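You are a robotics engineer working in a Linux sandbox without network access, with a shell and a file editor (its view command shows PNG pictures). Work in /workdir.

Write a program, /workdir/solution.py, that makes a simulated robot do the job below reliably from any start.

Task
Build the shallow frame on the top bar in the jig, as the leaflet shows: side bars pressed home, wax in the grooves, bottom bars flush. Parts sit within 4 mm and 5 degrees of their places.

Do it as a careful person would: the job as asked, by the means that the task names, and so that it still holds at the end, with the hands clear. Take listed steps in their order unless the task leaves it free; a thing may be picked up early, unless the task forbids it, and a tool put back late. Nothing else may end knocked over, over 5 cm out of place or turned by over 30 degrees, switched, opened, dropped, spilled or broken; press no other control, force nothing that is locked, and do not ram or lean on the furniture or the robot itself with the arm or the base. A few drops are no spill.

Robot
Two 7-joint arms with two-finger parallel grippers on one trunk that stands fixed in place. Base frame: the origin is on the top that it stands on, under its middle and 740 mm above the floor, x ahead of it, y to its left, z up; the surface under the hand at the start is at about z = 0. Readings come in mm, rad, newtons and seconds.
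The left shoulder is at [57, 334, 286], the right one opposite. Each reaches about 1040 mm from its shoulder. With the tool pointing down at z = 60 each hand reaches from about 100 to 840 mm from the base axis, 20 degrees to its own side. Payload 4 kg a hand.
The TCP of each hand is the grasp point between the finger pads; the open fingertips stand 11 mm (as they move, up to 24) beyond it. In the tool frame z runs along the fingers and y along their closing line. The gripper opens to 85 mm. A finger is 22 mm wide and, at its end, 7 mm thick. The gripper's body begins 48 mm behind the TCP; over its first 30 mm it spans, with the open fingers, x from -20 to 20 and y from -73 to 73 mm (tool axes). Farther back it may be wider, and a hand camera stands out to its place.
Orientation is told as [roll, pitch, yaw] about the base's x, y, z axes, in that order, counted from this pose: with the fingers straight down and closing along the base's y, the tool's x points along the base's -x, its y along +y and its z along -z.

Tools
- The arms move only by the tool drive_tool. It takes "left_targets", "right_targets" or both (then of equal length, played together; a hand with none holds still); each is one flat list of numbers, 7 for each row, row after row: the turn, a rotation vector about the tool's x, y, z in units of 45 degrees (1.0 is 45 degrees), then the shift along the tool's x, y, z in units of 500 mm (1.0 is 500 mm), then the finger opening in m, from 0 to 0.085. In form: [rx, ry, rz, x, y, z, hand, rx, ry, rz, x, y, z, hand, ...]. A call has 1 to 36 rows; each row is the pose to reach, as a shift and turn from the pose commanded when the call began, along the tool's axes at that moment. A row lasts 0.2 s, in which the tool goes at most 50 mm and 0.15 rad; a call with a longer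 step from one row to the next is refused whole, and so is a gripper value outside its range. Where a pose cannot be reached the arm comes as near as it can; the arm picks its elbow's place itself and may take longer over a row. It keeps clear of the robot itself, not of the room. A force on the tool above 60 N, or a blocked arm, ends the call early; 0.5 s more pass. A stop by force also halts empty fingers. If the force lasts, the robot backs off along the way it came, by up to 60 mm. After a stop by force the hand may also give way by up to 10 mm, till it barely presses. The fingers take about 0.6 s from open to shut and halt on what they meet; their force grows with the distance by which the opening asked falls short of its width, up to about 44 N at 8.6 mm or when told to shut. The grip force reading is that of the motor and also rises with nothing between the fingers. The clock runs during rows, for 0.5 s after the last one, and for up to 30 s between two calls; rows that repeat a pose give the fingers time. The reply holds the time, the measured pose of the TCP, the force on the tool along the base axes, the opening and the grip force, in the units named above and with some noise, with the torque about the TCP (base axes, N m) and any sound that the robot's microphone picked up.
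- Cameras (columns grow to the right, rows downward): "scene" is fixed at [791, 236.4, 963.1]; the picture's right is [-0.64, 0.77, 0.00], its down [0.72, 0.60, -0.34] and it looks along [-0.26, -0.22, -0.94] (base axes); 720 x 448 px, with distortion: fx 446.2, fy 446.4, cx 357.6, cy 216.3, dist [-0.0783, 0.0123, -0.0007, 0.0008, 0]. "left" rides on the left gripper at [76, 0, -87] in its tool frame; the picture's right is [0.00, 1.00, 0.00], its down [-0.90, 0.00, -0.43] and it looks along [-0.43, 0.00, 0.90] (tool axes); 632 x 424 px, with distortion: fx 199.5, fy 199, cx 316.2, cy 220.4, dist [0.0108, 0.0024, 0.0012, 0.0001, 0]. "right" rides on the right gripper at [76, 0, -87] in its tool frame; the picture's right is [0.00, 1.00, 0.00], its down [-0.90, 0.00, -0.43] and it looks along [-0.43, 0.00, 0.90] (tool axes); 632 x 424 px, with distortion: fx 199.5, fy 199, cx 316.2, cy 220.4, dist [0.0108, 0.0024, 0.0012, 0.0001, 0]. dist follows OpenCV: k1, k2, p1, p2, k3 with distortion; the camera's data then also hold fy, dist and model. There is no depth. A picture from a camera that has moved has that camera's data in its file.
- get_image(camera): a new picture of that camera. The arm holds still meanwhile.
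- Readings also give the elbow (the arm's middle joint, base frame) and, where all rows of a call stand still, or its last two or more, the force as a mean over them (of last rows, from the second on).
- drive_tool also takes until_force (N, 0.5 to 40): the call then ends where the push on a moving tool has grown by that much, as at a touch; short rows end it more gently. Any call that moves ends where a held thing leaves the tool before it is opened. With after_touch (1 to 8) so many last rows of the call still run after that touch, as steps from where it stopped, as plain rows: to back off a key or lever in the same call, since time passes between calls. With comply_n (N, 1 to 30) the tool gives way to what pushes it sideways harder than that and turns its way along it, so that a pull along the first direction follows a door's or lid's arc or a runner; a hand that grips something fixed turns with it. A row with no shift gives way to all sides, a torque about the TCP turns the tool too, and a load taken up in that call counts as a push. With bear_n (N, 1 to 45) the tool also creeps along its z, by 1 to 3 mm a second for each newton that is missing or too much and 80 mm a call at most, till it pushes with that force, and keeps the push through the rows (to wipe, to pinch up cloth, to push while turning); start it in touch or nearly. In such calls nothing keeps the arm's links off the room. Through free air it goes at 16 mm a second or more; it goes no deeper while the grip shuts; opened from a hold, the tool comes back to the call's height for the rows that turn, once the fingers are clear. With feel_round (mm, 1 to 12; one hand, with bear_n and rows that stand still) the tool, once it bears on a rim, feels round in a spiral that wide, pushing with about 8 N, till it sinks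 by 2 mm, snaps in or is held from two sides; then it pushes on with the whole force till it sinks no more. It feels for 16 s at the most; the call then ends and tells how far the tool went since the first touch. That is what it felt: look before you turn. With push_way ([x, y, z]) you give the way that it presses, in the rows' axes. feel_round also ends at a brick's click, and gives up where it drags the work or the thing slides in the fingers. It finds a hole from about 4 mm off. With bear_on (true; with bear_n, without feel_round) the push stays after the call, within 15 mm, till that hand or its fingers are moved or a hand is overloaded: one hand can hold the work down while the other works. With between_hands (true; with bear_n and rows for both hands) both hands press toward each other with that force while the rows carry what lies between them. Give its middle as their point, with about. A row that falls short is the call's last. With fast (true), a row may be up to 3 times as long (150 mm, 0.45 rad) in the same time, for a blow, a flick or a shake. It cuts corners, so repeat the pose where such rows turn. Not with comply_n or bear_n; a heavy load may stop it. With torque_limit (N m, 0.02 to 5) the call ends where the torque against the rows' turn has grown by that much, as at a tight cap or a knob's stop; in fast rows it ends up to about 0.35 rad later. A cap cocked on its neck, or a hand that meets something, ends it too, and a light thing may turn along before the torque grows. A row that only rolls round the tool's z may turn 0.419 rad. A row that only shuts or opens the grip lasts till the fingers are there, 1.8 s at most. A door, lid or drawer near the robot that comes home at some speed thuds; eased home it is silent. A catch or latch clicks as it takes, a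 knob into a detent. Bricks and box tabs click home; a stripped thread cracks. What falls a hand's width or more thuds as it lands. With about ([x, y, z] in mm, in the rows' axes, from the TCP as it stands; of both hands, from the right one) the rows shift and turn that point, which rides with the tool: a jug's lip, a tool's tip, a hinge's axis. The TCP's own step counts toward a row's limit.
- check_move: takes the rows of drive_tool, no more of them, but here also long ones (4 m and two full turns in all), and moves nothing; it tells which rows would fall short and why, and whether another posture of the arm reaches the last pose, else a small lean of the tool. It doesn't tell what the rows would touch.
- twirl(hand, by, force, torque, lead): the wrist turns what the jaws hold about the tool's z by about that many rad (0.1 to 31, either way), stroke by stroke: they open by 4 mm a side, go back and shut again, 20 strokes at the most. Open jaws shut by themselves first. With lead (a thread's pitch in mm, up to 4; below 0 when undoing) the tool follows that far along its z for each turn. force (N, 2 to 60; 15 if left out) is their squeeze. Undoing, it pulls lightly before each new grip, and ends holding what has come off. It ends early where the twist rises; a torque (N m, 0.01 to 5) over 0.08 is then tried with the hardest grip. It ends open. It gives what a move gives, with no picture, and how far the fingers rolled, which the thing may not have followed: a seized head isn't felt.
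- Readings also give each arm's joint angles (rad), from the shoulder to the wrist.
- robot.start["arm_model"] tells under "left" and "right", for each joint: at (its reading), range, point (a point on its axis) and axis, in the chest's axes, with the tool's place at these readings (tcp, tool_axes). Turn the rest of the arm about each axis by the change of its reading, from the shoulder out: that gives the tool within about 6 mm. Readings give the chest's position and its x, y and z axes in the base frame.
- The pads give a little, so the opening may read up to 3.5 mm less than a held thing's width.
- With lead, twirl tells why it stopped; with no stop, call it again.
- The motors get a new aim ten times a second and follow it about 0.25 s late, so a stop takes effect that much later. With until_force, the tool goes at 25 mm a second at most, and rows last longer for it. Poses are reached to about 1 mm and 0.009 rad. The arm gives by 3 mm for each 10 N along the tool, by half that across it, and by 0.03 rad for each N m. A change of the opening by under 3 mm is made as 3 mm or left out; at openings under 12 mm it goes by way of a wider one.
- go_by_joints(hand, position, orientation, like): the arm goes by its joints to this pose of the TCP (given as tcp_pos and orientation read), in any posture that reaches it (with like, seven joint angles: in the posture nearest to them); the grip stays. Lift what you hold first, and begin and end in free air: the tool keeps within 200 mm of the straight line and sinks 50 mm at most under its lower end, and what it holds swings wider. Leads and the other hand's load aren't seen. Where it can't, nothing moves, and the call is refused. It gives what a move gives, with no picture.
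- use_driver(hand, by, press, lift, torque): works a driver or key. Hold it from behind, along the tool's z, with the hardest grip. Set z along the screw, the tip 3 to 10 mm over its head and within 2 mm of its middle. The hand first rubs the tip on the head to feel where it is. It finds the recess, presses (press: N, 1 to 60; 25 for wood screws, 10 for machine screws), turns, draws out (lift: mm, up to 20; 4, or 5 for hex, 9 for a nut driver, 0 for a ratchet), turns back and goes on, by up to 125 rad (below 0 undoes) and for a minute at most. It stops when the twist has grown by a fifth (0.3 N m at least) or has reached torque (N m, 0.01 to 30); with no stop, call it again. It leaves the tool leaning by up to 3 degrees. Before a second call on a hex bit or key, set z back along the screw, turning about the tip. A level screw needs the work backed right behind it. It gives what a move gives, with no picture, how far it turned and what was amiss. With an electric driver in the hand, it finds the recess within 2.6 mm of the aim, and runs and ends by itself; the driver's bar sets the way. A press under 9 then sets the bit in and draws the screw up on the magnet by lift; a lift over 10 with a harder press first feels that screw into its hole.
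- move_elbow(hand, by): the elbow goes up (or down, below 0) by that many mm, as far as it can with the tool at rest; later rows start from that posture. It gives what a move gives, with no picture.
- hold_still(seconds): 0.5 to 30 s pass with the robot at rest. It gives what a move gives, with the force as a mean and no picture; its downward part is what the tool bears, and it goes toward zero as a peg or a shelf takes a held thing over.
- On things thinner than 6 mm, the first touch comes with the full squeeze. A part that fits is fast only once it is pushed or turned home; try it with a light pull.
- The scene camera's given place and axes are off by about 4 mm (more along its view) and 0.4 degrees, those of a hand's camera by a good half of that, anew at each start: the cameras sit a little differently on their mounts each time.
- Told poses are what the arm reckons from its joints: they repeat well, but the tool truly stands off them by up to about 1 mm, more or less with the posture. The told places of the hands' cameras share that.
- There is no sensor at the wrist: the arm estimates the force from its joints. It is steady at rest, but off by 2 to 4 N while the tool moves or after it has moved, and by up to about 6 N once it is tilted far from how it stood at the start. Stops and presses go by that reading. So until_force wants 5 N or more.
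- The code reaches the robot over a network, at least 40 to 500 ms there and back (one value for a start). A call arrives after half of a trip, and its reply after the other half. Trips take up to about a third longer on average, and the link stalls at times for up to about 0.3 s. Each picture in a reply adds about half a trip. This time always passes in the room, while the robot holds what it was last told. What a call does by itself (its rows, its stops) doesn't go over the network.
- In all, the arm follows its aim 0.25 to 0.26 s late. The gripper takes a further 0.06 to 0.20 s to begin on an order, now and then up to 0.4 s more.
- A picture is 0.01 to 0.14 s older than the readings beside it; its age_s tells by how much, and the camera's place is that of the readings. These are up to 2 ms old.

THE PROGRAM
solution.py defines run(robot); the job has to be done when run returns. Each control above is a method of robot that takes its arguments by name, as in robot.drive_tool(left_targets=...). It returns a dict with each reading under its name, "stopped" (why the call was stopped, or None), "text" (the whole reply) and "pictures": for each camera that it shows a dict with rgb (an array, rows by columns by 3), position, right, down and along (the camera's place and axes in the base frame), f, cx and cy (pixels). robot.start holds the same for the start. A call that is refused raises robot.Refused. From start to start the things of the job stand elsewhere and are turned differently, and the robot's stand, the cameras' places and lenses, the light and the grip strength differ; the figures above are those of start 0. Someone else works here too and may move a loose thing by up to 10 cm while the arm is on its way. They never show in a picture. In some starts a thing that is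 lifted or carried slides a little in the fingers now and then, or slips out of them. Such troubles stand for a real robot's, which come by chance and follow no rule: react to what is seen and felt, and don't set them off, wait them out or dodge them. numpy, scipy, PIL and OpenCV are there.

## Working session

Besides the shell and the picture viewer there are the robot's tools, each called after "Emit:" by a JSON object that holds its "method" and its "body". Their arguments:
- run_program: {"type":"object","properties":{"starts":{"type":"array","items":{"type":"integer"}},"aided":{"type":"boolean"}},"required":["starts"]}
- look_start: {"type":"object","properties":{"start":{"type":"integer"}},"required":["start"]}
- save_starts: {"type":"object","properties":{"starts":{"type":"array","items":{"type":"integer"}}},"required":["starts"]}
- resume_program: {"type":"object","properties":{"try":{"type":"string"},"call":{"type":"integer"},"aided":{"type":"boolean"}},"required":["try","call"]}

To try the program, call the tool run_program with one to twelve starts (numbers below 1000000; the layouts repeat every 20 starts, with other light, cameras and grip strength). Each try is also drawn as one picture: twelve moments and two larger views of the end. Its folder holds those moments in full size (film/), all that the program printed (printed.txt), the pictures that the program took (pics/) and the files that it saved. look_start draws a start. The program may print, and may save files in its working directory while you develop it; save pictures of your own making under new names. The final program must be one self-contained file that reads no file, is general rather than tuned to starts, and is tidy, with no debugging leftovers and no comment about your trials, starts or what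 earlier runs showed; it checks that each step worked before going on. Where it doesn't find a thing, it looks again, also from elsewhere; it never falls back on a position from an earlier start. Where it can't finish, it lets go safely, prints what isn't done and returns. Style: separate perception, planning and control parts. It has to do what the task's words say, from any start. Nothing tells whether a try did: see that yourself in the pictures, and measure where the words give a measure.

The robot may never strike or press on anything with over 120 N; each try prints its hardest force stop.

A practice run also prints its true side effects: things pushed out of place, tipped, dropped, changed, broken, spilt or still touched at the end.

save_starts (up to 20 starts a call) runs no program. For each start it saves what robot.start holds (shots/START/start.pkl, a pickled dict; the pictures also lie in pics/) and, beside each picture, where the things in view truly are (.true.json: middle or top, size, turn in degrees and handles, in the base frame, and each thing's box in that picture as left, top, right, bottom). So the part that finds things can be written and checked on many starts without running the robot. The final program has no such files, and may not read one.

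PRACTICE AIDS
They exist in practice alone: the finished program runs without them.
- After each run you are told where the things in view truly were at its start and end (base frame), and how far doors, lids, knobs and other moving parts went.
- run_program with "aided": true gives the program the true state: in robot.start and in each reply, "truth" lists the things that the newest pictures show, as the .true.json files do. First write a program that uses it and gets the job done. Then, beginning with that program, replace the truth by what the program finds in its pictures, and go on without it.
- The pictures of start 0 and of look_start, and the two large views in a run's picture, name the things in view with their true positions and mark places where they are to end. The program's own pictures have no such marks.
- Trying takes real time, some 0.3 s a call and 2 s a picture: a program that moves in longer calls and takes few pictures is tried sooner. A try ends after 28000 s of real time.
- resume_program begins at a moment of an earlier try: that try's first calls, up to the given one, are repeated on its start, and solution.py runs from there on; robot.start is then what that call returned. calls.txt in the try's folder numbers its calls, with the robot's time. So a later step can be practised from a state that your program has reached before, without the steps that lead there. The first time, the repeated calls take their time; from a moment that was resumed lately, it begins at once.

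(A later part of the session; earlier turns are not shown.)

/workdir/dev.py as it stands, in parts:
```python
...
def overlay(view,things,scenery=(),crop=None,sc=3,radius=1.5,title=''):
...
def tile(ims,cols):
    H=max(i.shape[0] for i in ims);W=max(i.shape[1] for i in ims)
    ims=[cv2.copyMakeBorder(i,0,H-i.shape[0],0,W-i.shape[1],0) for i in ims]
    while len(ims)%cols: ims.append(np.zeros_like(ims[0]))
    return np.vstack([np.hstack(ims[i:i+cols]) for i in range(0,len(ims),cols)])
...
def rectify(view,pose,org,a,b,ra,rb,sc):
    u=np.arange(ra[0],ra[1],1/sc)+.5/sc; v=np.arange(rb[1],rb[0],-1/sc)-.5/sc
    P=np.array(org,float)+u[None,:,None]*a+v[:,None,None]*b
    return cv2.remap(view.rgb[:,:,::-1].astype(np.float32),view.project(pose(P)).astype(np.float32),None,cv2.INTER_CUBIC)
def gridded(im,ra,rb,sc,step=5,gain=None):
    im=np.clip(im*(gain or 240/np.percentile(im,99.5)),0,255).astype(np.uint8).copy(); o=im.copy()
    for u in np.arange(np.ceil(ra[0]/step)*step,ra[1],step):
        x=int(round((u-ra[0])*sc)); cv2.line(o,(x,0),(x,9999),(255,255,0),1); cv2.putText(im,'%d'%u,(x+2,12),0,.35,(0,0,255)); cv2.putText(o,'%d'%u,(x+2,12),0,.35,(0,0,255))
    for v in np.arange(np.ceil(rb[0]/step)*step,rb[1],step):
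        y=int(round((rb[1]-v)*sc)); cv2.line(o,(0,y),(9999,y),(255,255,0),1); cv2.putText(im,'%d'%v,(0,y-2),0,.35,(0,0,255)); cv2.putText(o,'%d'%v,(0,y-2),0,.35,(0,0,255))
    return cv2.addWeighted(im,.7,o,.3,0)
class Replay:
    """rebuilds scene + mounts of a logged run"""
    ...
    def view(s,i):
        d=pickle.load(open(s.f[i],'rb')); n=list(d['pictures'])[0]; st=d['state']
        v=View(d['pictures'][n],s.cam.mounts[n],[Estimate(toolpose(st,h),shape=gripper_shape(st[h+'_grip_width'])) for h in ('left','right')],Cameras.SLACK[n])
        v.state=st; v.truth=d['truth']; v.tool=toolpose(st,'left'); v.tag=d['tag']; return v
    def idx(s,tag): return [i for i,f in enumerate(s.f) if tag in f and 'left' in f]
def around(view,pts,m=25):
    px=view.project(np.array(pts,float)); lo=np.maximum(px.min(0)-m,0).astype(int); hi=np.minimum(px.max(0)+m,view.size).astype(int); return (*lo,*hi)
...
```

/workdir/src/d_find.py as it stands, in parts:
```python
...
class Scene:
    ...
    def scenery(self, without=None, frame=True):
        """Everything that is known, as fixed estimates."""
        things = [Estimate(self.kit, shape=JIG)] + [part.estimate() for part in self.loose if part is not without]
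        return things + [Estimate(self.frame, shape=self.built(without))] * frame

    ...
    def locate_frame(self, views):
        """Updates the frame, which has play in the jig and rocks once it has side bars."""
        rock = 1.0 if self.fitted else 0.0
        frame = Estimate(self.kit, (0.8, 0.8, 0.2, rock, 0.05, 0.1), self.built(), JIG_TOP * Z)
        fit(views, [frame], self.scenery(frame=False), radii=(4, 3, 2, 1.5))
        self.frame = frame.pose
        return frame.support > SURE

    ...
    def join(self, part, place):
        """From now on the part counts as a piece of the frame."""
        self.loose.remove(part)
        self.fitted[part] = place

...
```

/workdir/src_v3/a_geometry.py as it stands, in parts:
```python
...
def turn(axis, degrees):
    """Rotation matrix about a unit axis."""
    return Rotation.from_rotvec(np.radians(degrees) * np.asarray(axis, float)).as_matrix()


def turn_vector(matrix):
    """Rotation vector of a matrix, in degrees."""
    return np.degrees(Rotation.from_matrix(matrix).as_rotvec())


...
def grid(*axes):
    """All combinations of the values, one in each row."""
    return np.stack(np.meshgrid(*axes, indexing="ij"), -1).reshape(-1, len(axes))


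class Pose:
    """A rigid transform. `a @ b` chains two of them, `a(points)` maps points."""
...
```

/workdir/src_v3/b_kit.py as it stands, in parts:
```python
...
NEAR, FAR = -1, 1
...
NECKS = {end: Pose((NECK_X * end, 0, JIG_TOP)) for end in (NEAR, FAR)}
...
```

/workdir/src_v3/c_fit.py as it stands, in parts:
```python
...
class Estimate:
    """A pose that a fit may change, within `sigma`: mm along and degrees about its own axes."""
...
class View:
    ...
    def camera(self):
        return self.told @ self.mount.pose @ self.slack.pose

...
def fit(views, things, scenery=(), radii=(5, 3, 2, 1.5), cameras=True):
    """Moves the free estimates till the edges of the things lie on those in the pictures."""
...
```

Emit:
{"method": "run_program", "body": {"starts": [142,143,149,141,145,146,147,148,150,151], "aided": true}}

```text
start 142: the program ran to its end; ended at 399 s after 234 calls; force stops 0; side effects: none; picture: runs/036_start142/film.png
truly, at the start (base frame, mm): wax foundation sheet middle [580.0, -37.0, 70.0], turned 180.0 degrees; frame bottom bar middle [534.0, 153.0, 14.0], turned -164.0 degrees; frame bottom bar middle [582.0, 68.0, 18.0], turned 179.0 degrees; frame side bar middle [815.0, -35.0, 78.0], turned -90.0 degrees; frame side bar middle [345.0, -35.0, 78.0], turned -90.0 degrees; frame top bar middle [580.0, 32.0, 23.0], turned 180.0 degrees
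truly, at the end (base frame, mm): wax foundation sheet middle [580.0, 33.0, 88.0], turned -180.0 degrees; frame bottom bar middle [534.0, 153.0, 14.0], turned -164.0 degrees; frame bottom bar middle [582.0, 68.0, 18.0], turned 179.0 degrees; frame side bar middle [406.0, 32.0, 84.0], turned 180.0 degrees; frame side bar middle [753.0, 32.0, 84.0], turned 0.0 degrees; frame top bar middle [580.0, 32.0, 23.0], turned -180.0 degrees; leaflet middle [704.0, -274.0, 133.0], turned -160.0 degrees
129#77 >> heard: thud
129#77 FAIL the wax sheet slipped from the fingers
150#93 locate_anywhere -> False wax sheet sup 0.65 centre [   0.    0. -938.] rel [ -577.6   -37.9 -1000.8] [0.01, -0.09, 0.54] | [557.0, 4.0, 58.0] y-177.0 t21 z[0.0, 116.0]
150#93 FAIL the wax sheet was not found
189#111 choose_grip ->  cost 0.0 direct True w 2.0 heading 3 down -0.93 tcp [-24.9 -14.1  96.9]
233#140 home -> False wax sheet sup 0.96 centre [580.   32.6  78.8] rel [ 0.   0.3 17. ] [-0.07, 0.65, 0.04] | [581.0, 32.0, 88.0] y180.0 t0 z[26.0, 150.0]
245#146 ease ->  
247#149 home -> False wax sheet sup 0.99 centre [580.3  33.8  77.6] rel [ 0.  -0.1 15.7] [0.02, 0.95, -0.04] | [580.0, 32.0, 88.0] y180.0 t0 z[26.0, 150.0]
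260#155 ease ->  
262#158 home -> False wax sheet sup 0.97 centre [579.4  33.9  77.6] rel [ 0.  -0.  15.6] [0.0, 0.84, 0.04] | [580.0, 32.0, 88.0] y-180.0 t0 z[26.0, 150.0]
276#164 ease ->  
277#167 home -> False wax sheet sup 0.99 centre [579.3  33.9  77.9] rel [ 0.   0.1 16. ] [-0.02, 0.76, 0.04] | [580.0, 32.0, 88.0] y-180.0 t0 z[26.0, 150.0]
290#173 ease ->  
290#173 FAIL the wax is not home
310#188 locate_anywhere -> False wax sheet sup 0.62 centre [   0.    0. -938.] rel [ -578.1   -29.4 -1000.3] [0.34, -0.02, 0.2] | [580.0, 33.0, 88.0] y-180.0 t0 z[26.0, 150.0]
310#188 FAIL the wax sheet was not found
334#203 locate_anywhere -> False wax sheet sup 0.62 centre [   0.    0. -938.] rel [ -578.1   -29.4 -1000.3] [0.34, -0.02, 0.2] | [580.0, 33.0, 88.0] y-180.0 t0 z[26.0, 150.0]
334#203 FAIL the wax sheet was not found
358#218 locate_anywhere -> False wax sheet sup 0.62 centre [   0.    0. -938.] rel [ -578.1   -29.4 -1000.3] [0.34, -0.02, 0.2] | [580.0, 33.0, 88.0] y-180.0 t0 z[26.0, 150.0]
358#218 FAIL the wax sheet was not found
387#233 locate_anywhere -> False wax sheet sup 0.11 centre [   0.    0. -938.] rel [ -578.1   -29.4 -1000.3] [0.34, -0.02, 0.2] | [580.0, 33.0, 88.0] y-180.0 t0 z[26.0, 150.0]
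387#233 FAIL the wax sheet was not found
Not done: the wax, the first bottom bar, the second bottom bar, the last check (the wax sheet was not found).

start 143: the program ran to its end; ended at 243 s after 150 calls; force stops 0; side effects: none; picture: runs/036_start143/film.png
truly, at the start (base frame, mm): wax foundation sheet middle [580.0, -37.0, 70.0], turned 180.0 degrees; frame bottom bar middle [556.0, 165.0, 12.0], turned 165.0 degrees; frame bottom bar middle [580.0, 77.0, 18.0], turned 180.0 degrees; frame side bar middle [815.0, -35.0, 78.0], turned -90.0 degrees; frame side bar middle [345.0, -35.0, 78.0], turned -90.0 degrees; leaflet middle [611.0, -259.0, 133.0], turned -172.0 degrees; frame top bar middle [580.0, 32.0, 23.0], turned 180.0 degrees
truly, at the end (base frame, mm): wax foundation sheet middle [580.0, 32.0, 88.0], turned -180.0 degrees; frame bottom bar middle [580.0, 26.0, 150.0], turned -180.0 degrees; frame bottom bar middle [580.0, 38.0, 150.0], turned -180.0 degrees; frame side bar middle [407.0, 32.0, 84.0], turned -179.0 degrees; frame side bar middle [754.0, 32.0, 84.0], turned 0.0 degrees; leaflet middle [611.0, -259.0, 133.0], turned -172.0 degrees; frame top bar middle [580.0, 32.0, 23.0], turned -180.0 degrees
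The frame is built.

start 149: the program ran to its end; ended at 303 s after 175 calls; force stops 0; side effects: none; picture: runs/036_start149/film.png
truly, at the start (base frame, mm): wax foundation sheet middle [580.0, -37.0, 70.0], turned 180.0 degrees; frame bottom bar middle [606.0, 155.0, 12.0], turned -168.0 degrees; frame bottom bar middle [580.0, 77.0, 18.0], turned 180.0 degrees; frame side bar middle [815.0, -35.0, 78.0], turned -90.0 degrees; frame side bar middle [345.0, -35.0, 78.0], turned -90.0 degrees; leaflet middle [524.0, -262.0, 133.0], turned -171.0 degrees; frame top bar middle [580.0, 32.0, 23.0], turned 180.0 degrees
truly, at the end (base frame, mm): wax foundation sheet middle [580.0, 32.0, 88.0], turned 180.0 degrees; frame bottom bar middle [579.0, 26.0, 150.0], turned 180.0 degrees; frame bottom bar middle [580.0, 39.0, 150.0], turned 180.0 degrees; frame side bar middle [406.0, 32.0, 84.0], turned 180.0 degrees; frame side bar middle [753.0, 32.0, 84.0], turned 0.0 degrees; leaflet middle [524.0, -262.0, 133.0], turned -171.0 degrees; frame top bar middle [580.0, 32.0, 23.0], turned 180.0 degrees
238#134 >> heard: thud | stopped in row 4 (left hand): the held thing left the tool; the commanded pose is now the measured one
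238#134     drive_tool [581.4, 107.1, 202.2] [-0.2 -0.1  0.1] f [-0.3, -0.5, -1.4] m [-0.04, 0.12, -0.12] w 0.0 TOUCH [579.0, 26.0, 150.0] y180.0 t0 z[146.0, 154.0]
238#134 FAIL a part slipped from the fingers
239#135    landed [([579.0, 26.0, 150.0], 180.0, 0, [146.0, 154.0]), ([581.0, 105.0, 18.0], -179.0, 0, [14.0, 22.0])]
The frame is built.

start 141: the program ran to its end; ended at 330 s after 219 calls; force stops 0; side effects: none; picture: runs/036_start141/film.png
truly, at the start (base frame, mm): wax foundation sheet middle [580.0, -37.0, 70.0], turned 180.0 degrees; frame bottom bar middle [667.0, 128.0, 16.0], turned 176.0 degrees; frame bottom bar middle [580.0, 77.0, 18.0], turned 180.0 degrees; frame side bar middle [815.0, -35.0, 78.0], turned -90.0 degrees; frame side bar middle [345.0, -35.0, 78.0], turned -90.0 degrees; leaflet middle [521.0, -251.0, 133.0], turned -163.0 degrees; frame top bar middle [580.0, 32.0, 23.0], turned 180.0 degrees
truly, at the end (base frame, mm): wax foundation sheet middle [581.0, 32.0, 88.0], turned -180.0 degrees; frame bottom bar middle [580.0, 26.0, 150.0], turned -180.0 degrees; frame bottom bar middle [580.0, 38.0, 150.0], turned -180.0 degrees; frame side bar middle [406.0, 32.0, 84.0], turned -180.0 degrees; frame side bar middle [753.0, 32.0, 84.0], turned 0.0 degrees; leaflet middle [521.0, -251.0, 133.0], turned -163.0 degrees; frame top bar middle [580.0, 32.0, 23.0], turned -180.0 degrees
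55#29 enter_neck -> False (0,)
241#161 FAIL the bottom bar is not in its slots
271#178 choose_grip ->  cost 0.0 direct True w 8.0 heading 0 down -0.72 tcp [ -0.2  21.1 169.9]
314#205 centre_end ->  (1, np.float64(0.30542345855521663))
325#213 centre_end ->  (1, np.float64(0.47746588494357883))
The frame is built.

start 145: the program ran to its end; ended at 194 s after 148 calls; force stops 0; side effects: none; picture: runs/036_start145/film.png
truly, at the start (base frame, mm): wax foundation sheet middle [580.0, -37.0, 70.0], turned 180.0 degrees; frame bottom bar middle [563.0, 165.0, 4.0], turned 177.0 degrees; frame bottom bar middle [580.0, 77.0, 18.0], turned 180.0 degrees; frame side bar middle [815.0, -35.0, 78.0], turned -90.0 degrees; frame side bar middle [345.0, -35.0, 78.0], turned -90.0 degrees; leaflet middle [458.0, -255.0, 133.0], turned -179.0 degrees; frame top bar middle [580.0, 32.0, 23.0], turned 180.0 degrees
truly, at the end (base frame, mm): wax foundation sheet middle [580.0, 32.0, 88.0], turned -180.0 degrees; frame bottom bar middle [580.0, 26.0, 150.0], turned 180.0 degrees; frame bottom bar middle [580.0, 38.0, 150.0], turned 180.0 degrees; frame side bar middle [406.0, 32.0, 84.0], turned 180.0 degrees; frame side bar middle [753.0, 32.0, 84.0], turned 0.0 degrees; leaflet middle [458.0, -255.0, 133.0], turned -179.0 degrees; frame top bar middle [580.0, 32.0, 23.0], turned 180.0 degrees
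The frame is built.

start 146: the program ran to its end; ended at 224 s after 149 calls; force stops 0; side effects: none; picture: runs/036_start146/film.png
truly, at the start (base frame, mm): wax foundation sheet middle [580.0, -37.0, 70.0], turned 180.0 degrees; frame bottom bar middle [656.0, 146.0, 4.0], turned 173.0 degrees; frame bottom bar middle [580.0, 77.0, 18.0], turned 180.0 degrees; frame side bar middle [815.0, -35.0, 78.0], turned -90.0 degrees; frame side bar middle [345.0, -35.0, 78.0], turned -90.0 degrees; leaflet middle [637.0, -254.0, 133.0], turned -166.0 degrees; frame top bar middle [580.0, 32.0, 23.0], turned 180.0 degrees
truly, at the end (base frame, mm): wax foundation sheet middle [579.0, 32.0, 88.0], turned -180.0 degrees; frame bottom bar middle [579.0, 26.0, 150.0], turned 180.0 degrees; frame bottom bar middle [580.0, 38.0, 150.0], turned 180.0 degrees; frame side bar middle [406.0, 32.0, 84.0], turned 180.0 degrees; frame side bar middle [753.0, 32.0, 84.0], turned 0.0 degrees; leaflet middle [637.0, -254.0, 133.0], turned -166.0 degrees; frame top bar middle [580.0, 32.0, 23.0], turned -180.0 degrees
The frame is built.

start 147: the program ran to its end; ended at 254 s after 158 calls; force stops 0; side effects: none; picture: runs/036_start147/film.png
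truly, at the start (base frame, mm): wax foundation sheet middle [580.0, -37.0, 70.0], turned 180.0 degrees; frame bottom bar middle [611.0, 140.0, 4.0], turned 177.0 degrees; frame bottom bar middle [576.0, 84.0, 18.0], turned -179.0 degrees; frame side bar middle [815.0, -35.0, 78.0], turned -90.0 degrees; frame side bar middle [345.0, -35.0, 78.0], turned -90.0 degrees; frame top bar middle [580.0, 32.0, 23.0], turned 180.0 degrees; leaflet middle [682.0, -262.0, 133.0], turned 178.0 degrees
truly, at the end (base frame, mm): wax foundation sheet middle [581.0, 32.0, 88.0], turned -180.0 degrees; frame bottom bar middle [580.0, 26.0, 150.0], turned -180.0 degrees; frame bottom bar middle [580.0, 38.0, 150.0], turned -180.0 degrees; frame side bar middle [407.0, 32.0, 84.0], turned -180.0 degrees; frame side bar middle [754.0, 32.0, 84.0], turned 0.0 degrees; frame top bar middle [580.0, 32.0, 23.0], turned -180.0 degrees; leaflet middle [682.0, -262.0, 133.0], turned 178.0 degrees
248#152 centre_end ->  (1, np.float64(0.31948559950150435))
The frame is built.

start 148: the program ran to its end; ended at 286 s after 210 calls; force stops 0; side effects: none; picture: runs/036_start148/film.png
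truly, at the start (base frame, mm): wax foundation sheet middle [580.0, -37.0, 70.0], turned 180.0 degrees; frame bottom bar middle [582.0, 150.0, 4.0], turned -177.0 degrees; frame bottom bar middle [580.0, 77.0, 18.0], turned 180.0 degrees; frame side bar middle [815.0, -35.0, 78.0], turned -90.0 degrees; frame side bar middle [345.0, -35.0, 78.0], turned -90.0 degrees; leaflet middle [499.0, -282.0, 133.0], turned -175.0 degrees; frame top bar middle [580.0, 32.0, 23.0], turned 180.0 degrees
truly, at the end (base frame, mm): wax foundation sheet middle [580.0, 32.0, 88.0], turned 180.0 degrees; frame bottom bar middle [581.0, 26.0, 150.0], turned 180.0 degrees; frame bottom bar middle [580.0, 38.0, 150.0], turned 180.0 degrees; frame side bar middle [406.0, 32.0, 84.0], turned -180.0 degrees; frame side bar middle [753.0, 31.0, 84.0], turned 0.0 degrees; leaflet middle [499.0, -282.0, 133.0], turned -175.0 degrees; frame top bar middle [580.0, 32.0, 23.0], turned 180.0 degrees
171#121 centre_end ->  (1, np.float64(-0.7127795819538427))
210#149 >> heard: thud | stopped in row 2 (left hand): the held thing left the tool; the commanded pose is now the measured one
210#149     drive_tool [578.5, 38.6, 193.5] [-0.2  0.  -0.1] f [-1.4, -1.1, -0.7] m [0.12, -0.23, 0.03] w 0.0 TOUCH [581.0, 26.0, 150.0] y180.0 t0 z[146.0, 154.0]
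210#149 FAIL a part slipped from the fingers
211#150    landed [([581.0, 26.0, 150.0], 180.0, 0, [146.0, 154.0]), ([565.0, 70.0, 18.0], 180.0, 90, [14.0, 22.0])]
282#204 centre_end ->  (-1, np.float64(0.16814834493617675))
The frame is built.

start 150: the program ran to its end; ended at 223 s after 150 calls; force stops 0; side effects: none; picture: runs/036_start150/film.png
truly, at the start (base frame, mm): wax foundation sheet middle [580.0, -37.0, 70.0], turned 180.0 degrees; frame bottom bar middle [580.0, 127.0, 13.0], turned -175.0 degrees; frame bottom bar middle [579.0, 71.0, 18.0], turned 178.0 degrees; frame side bar middle [815.0, -35.0, 78.0], turned -90.0 degrees; frame side bar middle [345.0, -35.0, 78.0], turned -90.0 degrees; leaflet middle [583.0, -265.0, 133.0], turned 165.0 degrees; frame top bar middle [580.0, 32.0, 23.0], turned 180.0 degrees
truly, at the end (base frame, mm): wax foundation sheet middle [579.0, 32.0, 88.0], turned -180.0 degrees; frame bottom bar middle [579.0, 26.0, 150.0], turned 180.0 degrees; frame bottom bar middle [580.0, 38.0, 150.0], turned 180.0 degrees; frame side bar middle [406.0, 32.0, 84.0], turned 180.0 degrees; frame side bar middle [753.0, 32.0, 84.0], turned 0.0 degrees; leaflet middle [583.0, -265.0, 133.0], turned 165.0 degrees; frame top bar middle [580.0, 32.0, 23.0], turned 180.0 degrees
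The frame is built.

start 151: the program ran to its end; ended at 315 s after 187 calls; force stops 0; side effects: none; picture: runs/036_start151/film.png
truly, at the start (base frame, mm): wax foundation sheet middle [580.0, -37.0, 70.0], turned 180.0 degrees; frame bottom bar middle [601.0, 165.0, 4.0], turned 171.0 degrees; frame bottom bar middle [580.0, 77.0, 18.0], turned 180.0 degrees; frame side bar middle [815.0, -35.0, 78.0], turned -90.0 degrees; frame side bar middle [345.0, -35.0, 78.0], turned -90.0 degrees; leaflet middle [570.0, -294.0, 133.0], turned -174.0 degrees; frame top bar middle [580.0, 32.0, 23.0], turned 180.0 degrees
truly, at the end (base frame, mm): wax foundation sheet middle [580.0, 32.0, 88.0], turned 180.0 degrees; frame bottom bar middle [579.0, 26.0, 150.0], turned -180.0 degrees; frame bottom bar middle [580.0, 38.0, 150.0], turned -180.0 degrees; frame side bar middle [406.0, 32.0, 84.0], turned -180.0 degrees; frame side bar middle [753.0, 32.0, 84.0], turned 0.0 degrees; leaflet middle [570.0, -294.0, 133.0], turned -174.0 degrees; frame top bar middle [580.0, 32.0, 23.0], turned -180.0 degrees
187#108 >> stopped in row 4 (left hand): the held thing left the tool; the commanded pose is now the measured one
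187#108     drive_tool [600.2, 165.4, 191.4] [-0.1  0.  -0.6] f [-0.7, -1.6, -2.3] m [0.03, -0.08, -0.02] w 0.0 TOUCH [602.0, 165.0, 4.0] y176.0 t0 z[0.0, 8.0]
187#108 FAIL a part slipped from the fingers
188#109    landed [([602.0, 165.0, 4.0], 176.0, 0, [0.0, 8.0]), ([580.0, 77.0, 18.0], 180.0, 0, [14.0, 22.0])]
253#150 centre_end ->  (-1, np.float64(-0.785027824771154))
The frame is built.
```

```bash
cd /workdir && cat dev.py | tail -n +18; ls runs/036_start142/*.pkl | sed -n 20,75p | xargs -n1 basename | tr '\n' ' '; grep -n "home\|enter_grooves" runs/036_*/log.txt | cut -c1-200
```

```text
        if not len(g.local): continue
        _,px,ac,_=g.locate(); off,st=g.match(radius); ex=g.contrast
        for p,a,o,s,e in zip(px,ac,off,st,ex):
            q=((p-[x0,y0]+0.5)*sc-0.5); ok=s>max(0.15*e,5); t=a[::-1]*[1,-1]*sc*0.8
            col=(0,0,255) if not ok else (0,255,0) if abs(o)<0.35 else (0,255,255) if abs(o)<0.7 else (255,0,255)
            cv2.line(im,tuple(int(v) for v in np.round((q-t)*16)),tuple(int(v) for v in np.round((q+t)*16)),col,1,cv2.LINE_AA,4)
    cv2.putText(im,title,(4,16),0,0.5,(255,255,0)); return im
def maskim(view):
    u,v=np.meshgrid(np.arange(0,view.size[0],2.),np.arange(0,view.size[1],2.)); c=view.render(np.stack([u,v],-1),[])[0]
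    m=cv2.resize(np.isnan(c[...,0]).astype(np.uint8),tuple(int(x) for x in view.size)); im=np.clip(view.rgb[:,:,::-1]*1.6,0,255).astype(np.uint8).copy()
    cv2.drawContours(im,cv2.findContours(m,cv2.RETR_LIST,cv2.CHAIN_APPROX_NONE)[0],-1,(0,255,0),1); return im
def tile(ims,cols):
    H=max(i.shape[0] for i in ims);W=max(i.shape[1] for i in ims)
    ims=[cv2.copyMakeBorder(i,0,H-i.shape[0],0,W-i.shape[1],0) for i in ims]
    while len(ims)%cols: ims.append(np.zeros_like(ims[0]))
    return np.vstack([np.hstack(ims[i:i+cols]) for i in range(0,len(ims),cols)])
def show(e): return np.r_[e.pose.p,turn_vector(e.pose.R)]
def tr(truth,n): return [t for t in truth if n in t['name']]
def barpose(t):
    return Pose(t['centre'],turn(Z,(t['yaw']+90)%180-90))
RUNS=['018_start%d'%i for i in (1,2,3,4,5,6,7,8,9,12)]
def survey(run):
    mount=Estimate(Pose(),(2,2,2,.3,.3,.3))
    vs=[mkview(ld(run,n),mount,(.3,.3,.3,.02,.02,.02)) for n in ('over','vfar','vmid','vnear','pre1')]
    K=Pose(tr(vs[0].truth,'top bar')[0]['centre'])@Pose((0,0,-23))
    top=Estimate(K,(5,5,0,0,0,1),TOP_BAR); jig=Estimate(K,shape=JIG)
    sides=[Estimate(K@HOLDERS[e],(2,2,0,1,1,1),SIDE_BAR) for e in (-1,1)]
    wax=Estimate(K@RACK,(3,1,0,1.5,0,.3),WAX_SHEET)
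    bars=[Estimate(barpose(t),shape=BOTTOM_BAR) for t in tr(vs[0].truth,'bottom')]
    fit(vs,[top,wax]+sides,[jig]+bars)
    import types
    return types.SimpleNamespace(mount=Estimate(mount.pose),vs=vs,K=K,top=top,jig=jig,sides=sides,wax=wax,bars=bars,run=run)
def rectify(view,pose,org,a,b,ra,rb,sc):
    u=np.arange(ra[0],ra[1],1/sc)+.5/sc; v=np.arange(rb[1],rb[0],-1/sc)-.5/sc
    P=np.array(org,float)+u[None,:,None]*a+v[:,None,None]*b
    return cv2.remap(view.rgb[:,:,::-1].astype(np.float32),view.project(pose(P)).astype(np.float32),None,cv2.INTER_CUBIC)
def gridded(im,ra,rb,sc,step=5,gain=None):
    im=np.clip(im*(gain or 240/np.percentile(im,99.5)),0,255).astype(np.uint8).copy(); o=im.copy()
    for u in np.arange(np.ceil(ra[0]/step)*step,ra[1],step):
        x=int(round((u-ra[0])*sc)); cv2.line(o,(x,0),(x,9999),(255,255,0),1); cv2.putText(im,'%d'%u,(x+2,12),0,.35,(0,0,255)); cv2.putText(o,'%d'%u,(x+2,12),0,.35,(0,0,255))
    for v in np.arange(np.ceil(rb[0]/step)*step,rb[1],step):
        y=int(round((rb[1]-v)*sc)); cv2.line(o,(0,y),(9999,y),(255,255,0),1); cv2.putText(im,'%d'%v,(0,y-2),0,.35,(0,0,255)); cv2.putText(o,'%d'%v,(0,y-2),0,.35,(0,0,255))
    return cv2.addWeighted(im,.7,o,.3,0)
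class Replay:
    """rebuilds scene + mounts of a logged run"""
    def __init__(s,run):
        s.run=run; s.f=sorted(glob.glob('/workdir/runs/%s/[0-9]*.pkl'%run)); s.cam=Cameras(None,())
        vs=[s.view(i) for i in range(5)]; s.scene=Scene.find(vs[0]); s.scene.survey(vs); s.cam.fix_mounts(); s.scene.find_bottom_bars(vs[:1]); s.sv=vs
    def view(s,i):
        d=pickle.load(open(s.f[i],'rb')); n=list(d['pictures'])[0]; st=d['state']
        v=View(d['pictures'][n],s.cam.mounts[n],[Estimate(toolpose(st,h),shape=gripper_shape(st[h+'_grip_width'])) for h in ('left','right')],Cameras.SLACK[n])
        v.state=st; v.truth=d['truth']; v.tool=toolpose(st,'left'); v.tag=d['tag']; return v
    def idx(s,tag): return [i for i,f in enumerate(s.f) if tag in f and 'left' in f]
def around(view,pts,m=25):
    px=view.project(np.array(pts,float)); lo=np.maximum(px.min(0)-m,0).astype(int); hi=np.minimum(px.max(0)+m,view.size).astype(int); return (*lo,*hi)
class Lost:
    """state + search views of a collection run"""
    def __init__(s,run):
        s.run=run; st=pickle.load(open('/workdir/runs/%s/state.pk'%run,'rb')); sc=s.scene=Scene(Pose(*st['kit'])); sc.frame=Pose(*st['frame']); sc.built=lambda without=None,b=st['built']:Shape(b)
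        B={'side bar':SIDE_BLOCKS,'wax sheet':WAX_BLOCKS,'bottom bar':BAR_BLOCKS}
        sc.loose=[Part(n,B[n],Pose(p,R)) for n,p,R,l in st['loose']]; s.part=[q for q,e in zip(sc.loose,st['loose']) if e[3]][0]
        s.cam=Cameras(None,()); s.cam.mounts={k:Estimate(Pose(*v)) for k,v in st['mounts'].items()}
        s.f=sorted(glob.glob('/workdir/runs/%s/*_lost_*.pkl'%run)); s.views=[Replay.view(s,i) for i in range(len(s.f))]
        s.truth=[t for v in s.views for t in v.truth if s.part.name.split()[0] in t['name']]
020_measure_held_left.pkl 021_measure_held_right.pkl 022_look_around_left.pkl 023_look_around_left.pkl 024_look_around_left.pkl 025_look_around_left.pkl 026_look_around_left.pkl 027_look_around_right.pkl 028_look_around_left.pkl 029_look_around_left.pkl 030_look_around_left.pkl 031_look_around_left.pkl 032_look_around_left.pkl 033_look_around_right.pkl 034_fetch_left.pkl 035_measure_held_left.pkl 036_measure_held_right.pkl 037_enter_grooves_left.pkl 038_enter_grooves_right.pkl 039_home_left.pkl 040_home_right.pkl 041_home_left.pkl 042_home_right.pkl 043_home_left.pkl 044_home_right.pkl 045_home_left.pkl 046_home_right.pkl 047_look_around_left.pkl 048_look_around_left.pkl 049_look_around_left.pkl 050_look_around_left.pkl 051_look_around_left.pkl 052_look_around_right.pkl 053_look_around_left.pkl 054_look_around_left.pkl 055_look_around_left.pkl 056_look_around_left.pkl 057_look_around_left.pkl 058_look_around_right.pkl 059_look_around_left.pkl 060_look_around_left.pkl 061_look_around_left.pkl 062_look_around_left.pkl 063_look_around_left.pkl 064_look_around_right.pkl 065_look_around_left.pkl 066_look_around_left.pkl 067_look_around_left.pkl 068_look_around_left.pkl 069_look_around_left.pkl 070_look_around_right.pkl runs/036_start141/log.txt:124:148#99 enter_grooves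 -> True ((0, 0),)
runs/036_start141/log.txt:132:158#106 home -> True wax sheet sup 0.95 centre [580.6  31.4  87.9] rel [ 0.  -0.3 26. ] [0.08, 0.04, 0.0] | [581.0, 32.0, 88.0] y-180.0 t0 z[26.0, 150.0]
runs/036_start142/log.txt:184:222#133 enter_grooves -> True ((0, 0),)
runs/036_start142/log.txt:192:233#140 home -> False wax sheet sup 0.96 centre [580.   32.6  78.8] rel [ 0.   0.3 17. ] [-0.07, 0.65, 0.04] | [581.0, 32.0, 88.0] y180.0 t0 z[26.0, 150.0]
runs/036_start142/log.txt:204:247#149 home -> False wax sheet sup 0.99 centre [580.3  33.8  77.6] rel [ 0.  -0.1 15.7] [0.02, 0.95, -0.04] | [580.0, 32.0, 88.0] y180.0 t0 z[26.0, 150.0]
runs/036_start142/log.txt:216:262#158 home -> False wax sheet sup 0.97 centre [579.4  33.9  77.6] rel [ 0.  -0.  15.6] [0.0, 0.84, 0.04] | [580.0, 32.0, 88.0] y-180.0 t0 z[26.0, 150.0]
runs/036_start142/log.txt:228:277#167 home -> False wax sheet sup 0.99 centre [579.3  33.9  77.9] rel [ 0.   0.1 16. ] [-0.02, 0.76, 0.04] | [580.0, 32.0, 88.0] y-180.0 t0 z[26.0, 150.0]
runs/036_start142/log.txt:237:290#173 FAIL the wax is not home
runs/036_start143/log.txt:108:146#88 enter_grooves -> True ((0, 0),)
runs/036_start143/log.txt:116:156#95 home -> True wax sheet sup 0.63 centre [580.6  32.3  88.3] rel [ 0.   0.1 26.4] [-0.02, -0.04, 0.01] | [580.0, 32.0, 88.0] y-180.0 t0 z[26.0, 150.0]
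runs/036_start145/log.txt:106:118#86 enter_grooves -> True ((0, 0),)
runs/036_start145/log.txt:114:127#93 home -> True wax sheet sup 0.87 centre [579.9  32.4  87.8] rel [-0.   0.2 25.8] [-0.05, -0.42, 0.02] | [580.0, 32.0, 88.0] y-180.0 t0 z[26.0, 150.0]
runs/036_start146/log.txt:107:136#87 enter_grooves -> True ((0, 0),)
runs/036_start146/log.txt:115:146#94 home -> True wax sheet sup 0.85 centre [579.2  32.2  88.6] rel [-0.3 -0.1 26.5] [0.01, 0.03, 0.02] | [579.0, 32.0, 88.0] y-180.0 t0 z[26.0, 150.0]
runs/036_start147/log.txt:108:146#86 enter_grooves -> True ((0, 0),)
runs/036_start147/log.txt:116:156#93 home -> True wax sheet sup 0.68 centre [581.2  30.8  87.7] rel [ 0.  -0.2 26. ] [0.04, -0.02, 0.0] | [581.0, 32.0, 88.0] y-180.0 t0 z[26.0, 150.0]
runs/036_start148/log.txt:105:122#85 enter_grooves -> True ((0, 0),)
runs/036_start148/log.txt:113:132#92 home -> True wax sheet sup 0.74 centre [579.3  31.7  88.4] rel [-0.   0.  26.3] [-0.01, -0.04, 0.01] | [580.0, 32.0, 88.0] y180.0 t0 z[26.0, 150.0]
runs/036_start149/log.txt:105:155#85 enter_grooves -> True ((0, 0),)
runs/036_start149/log.txt:113:166#92 home -> True wax sheet sup 0.77 centre [579.6  32.3  88. ] rel [-0.  -0.1 26. ] [0.03, -0.02, 0.01] | [580.0, 32.0, 88.0] y180.0 t0 z[26.0, 150.0]
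runs/036_start150/log.txt:108:137#88 enter_grooves -> True ((0, 0),)
runs/036_start150/log.txt:116:147#95 home -> True wax sheet sup 0.83 centre [579.9  31.7  88.4] rel [-0.   0.  26.2] [-0.0, 0.04, 0.06] | [579.0, 32.0, 88.0] y-180.0 t0 z[26.0, 150.0]
runs/036_start151/log.txt:110:154#90 enter_grooves -> True ((0, 0),)
runs/036_start151/log.txt:118:166#97 home -> True wax sheet sup 0.69 centre [578.9  32.9  88.2] rel [ 0.2  0.1 26.3] [-0.03, -0.04, -0.03] | [580.0, 32.0, 88.0] y180.0 t0 z[26.0, 150.0]
```

```bash
cd /workdir && mkdir -p v && rm -f v/a.png && cat > t30.py <<'EOF'
exec(open('dev.py').read())
R=Replay('036_start142'); sc=R.scene
for e in (FAR,NEAR): sc.join(sc.side_bars[-e],NECKS[e])
i=R.idx('home')[0]; vs=[R.view(i),R.view(i+1)]
print(sc.locate_frame(vs))
ims=[]
for h,t in ((26,0),(17,0.65)):
    e=Estimate(sc.frame@Pose(h*Z,turn(Y,t)),(0,)*6,sc.wax.shape)
    fit(vs,[e],sc.scenery(without=sc.wax),radii=(2,1.5),cameras=False); print(h,e.expected,e.matched)
    for v in vs:
        ims.append(overlay(v,[e],sc.scenery(without=sc.wax),around(v,sc.frame(grid((-190,190),(-20,20),(0,160))),30),sc=2))
cv2.imwrite('v/a.png',tile(ims,2))
EOF
python t30.py
```

```text
True
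26 51.25954396058889 20.59866819425077
17 51.25954396058889 31.479325121158702
```

View /workdir/v/a.png

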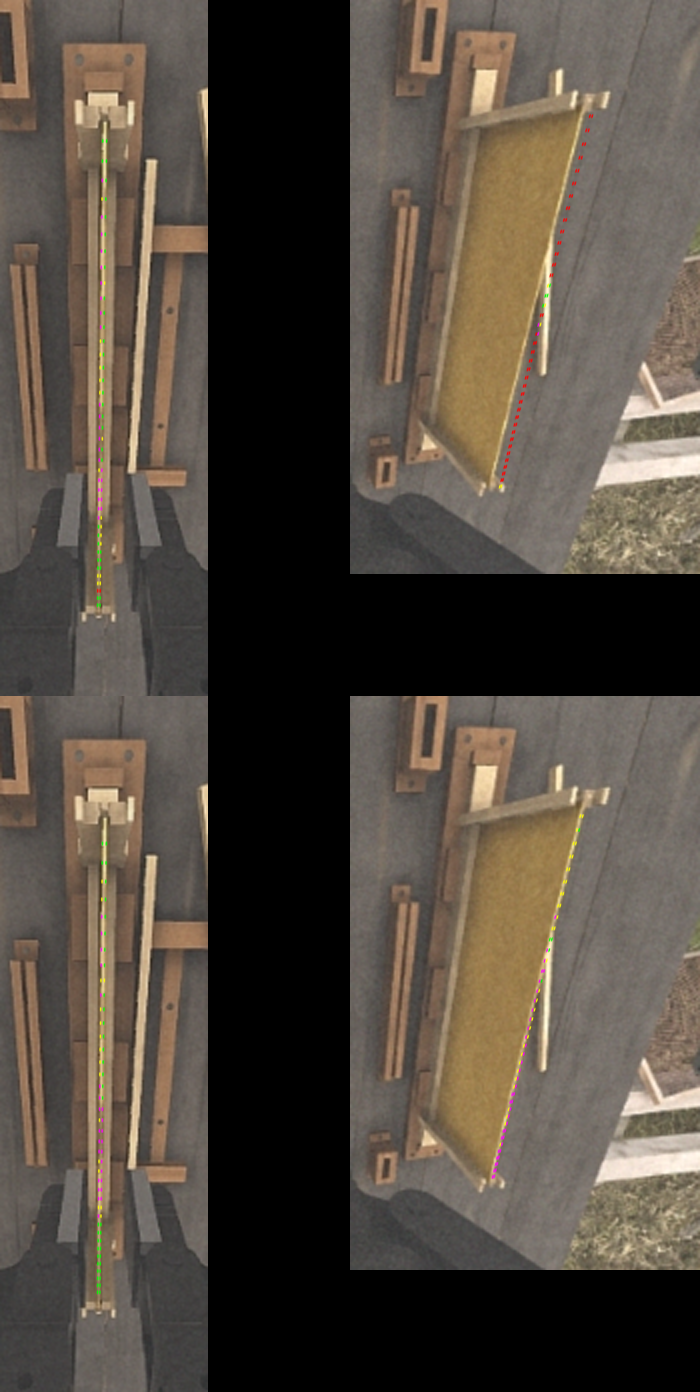

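```bash
cd /workdir && rm -f v/a.png && cat > t30.py <<'EOF'
exec(open('dev.py').read())
ims=[]
for run in ('036_start142','036_start143','036_start145'):
    R=Replay(run); sc=R.scene
    for e in (FAR,NEAR): sc.join(sc.side_bars[-e],NECKS[e])
    i=R.idx('home')[0]; vs=[R.view(i),R.view(i+1)]
    print(sc.locate_frame(vs),vs[1].camera.p, turn_vector(vs[1].camera.R), [t for t in vs[1].truth if 'wax' in t['name']])
    r=rectify(vs[1],sc.frame,(0,0,0),X,Z,(-200,200),(0,180),3)
    ims.append(gridded(r,(-200,200),(0,180),3,step=25))
cv2.imwrite('v/a.png',tile(ims,1))
EOF
python t30.py
```

```text
True [ 455.64 -233.02  417.14] [122.58 114.31  40.84] [{'name': 'wax foundation sheet', 'centre': [581.0, 32.0, 88.0], 'size': [343.0, 2.0, 124.0], 'yaw': 180.0, 'tilt': 0, 'foot_top_z': [26.0, 150.0]}]
False [ 459.26 -233.24  436.03] [120.18 114.19  38.54] [{'name': 'wax foundation sheet', 'centre': [580.0, 32.0, 88.0], 'size': [343.0, 2.0, 124.0], 'yaw': -180.0, 'tilt': 0, 'foot_top_z': [26.0, 150.0]}]
False [ 458.89 -236.57  432.03] [120.01 114.33  38.58] [{'name': 'wax foundation sheet', 'centre': [580.0, 32.0, 88.0], 'size': [343.0, 2.0, 124.0], 'yaw': -180.0, 'tilt': 0, 'foot_top_z': [26.0, 150.0]}]
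```

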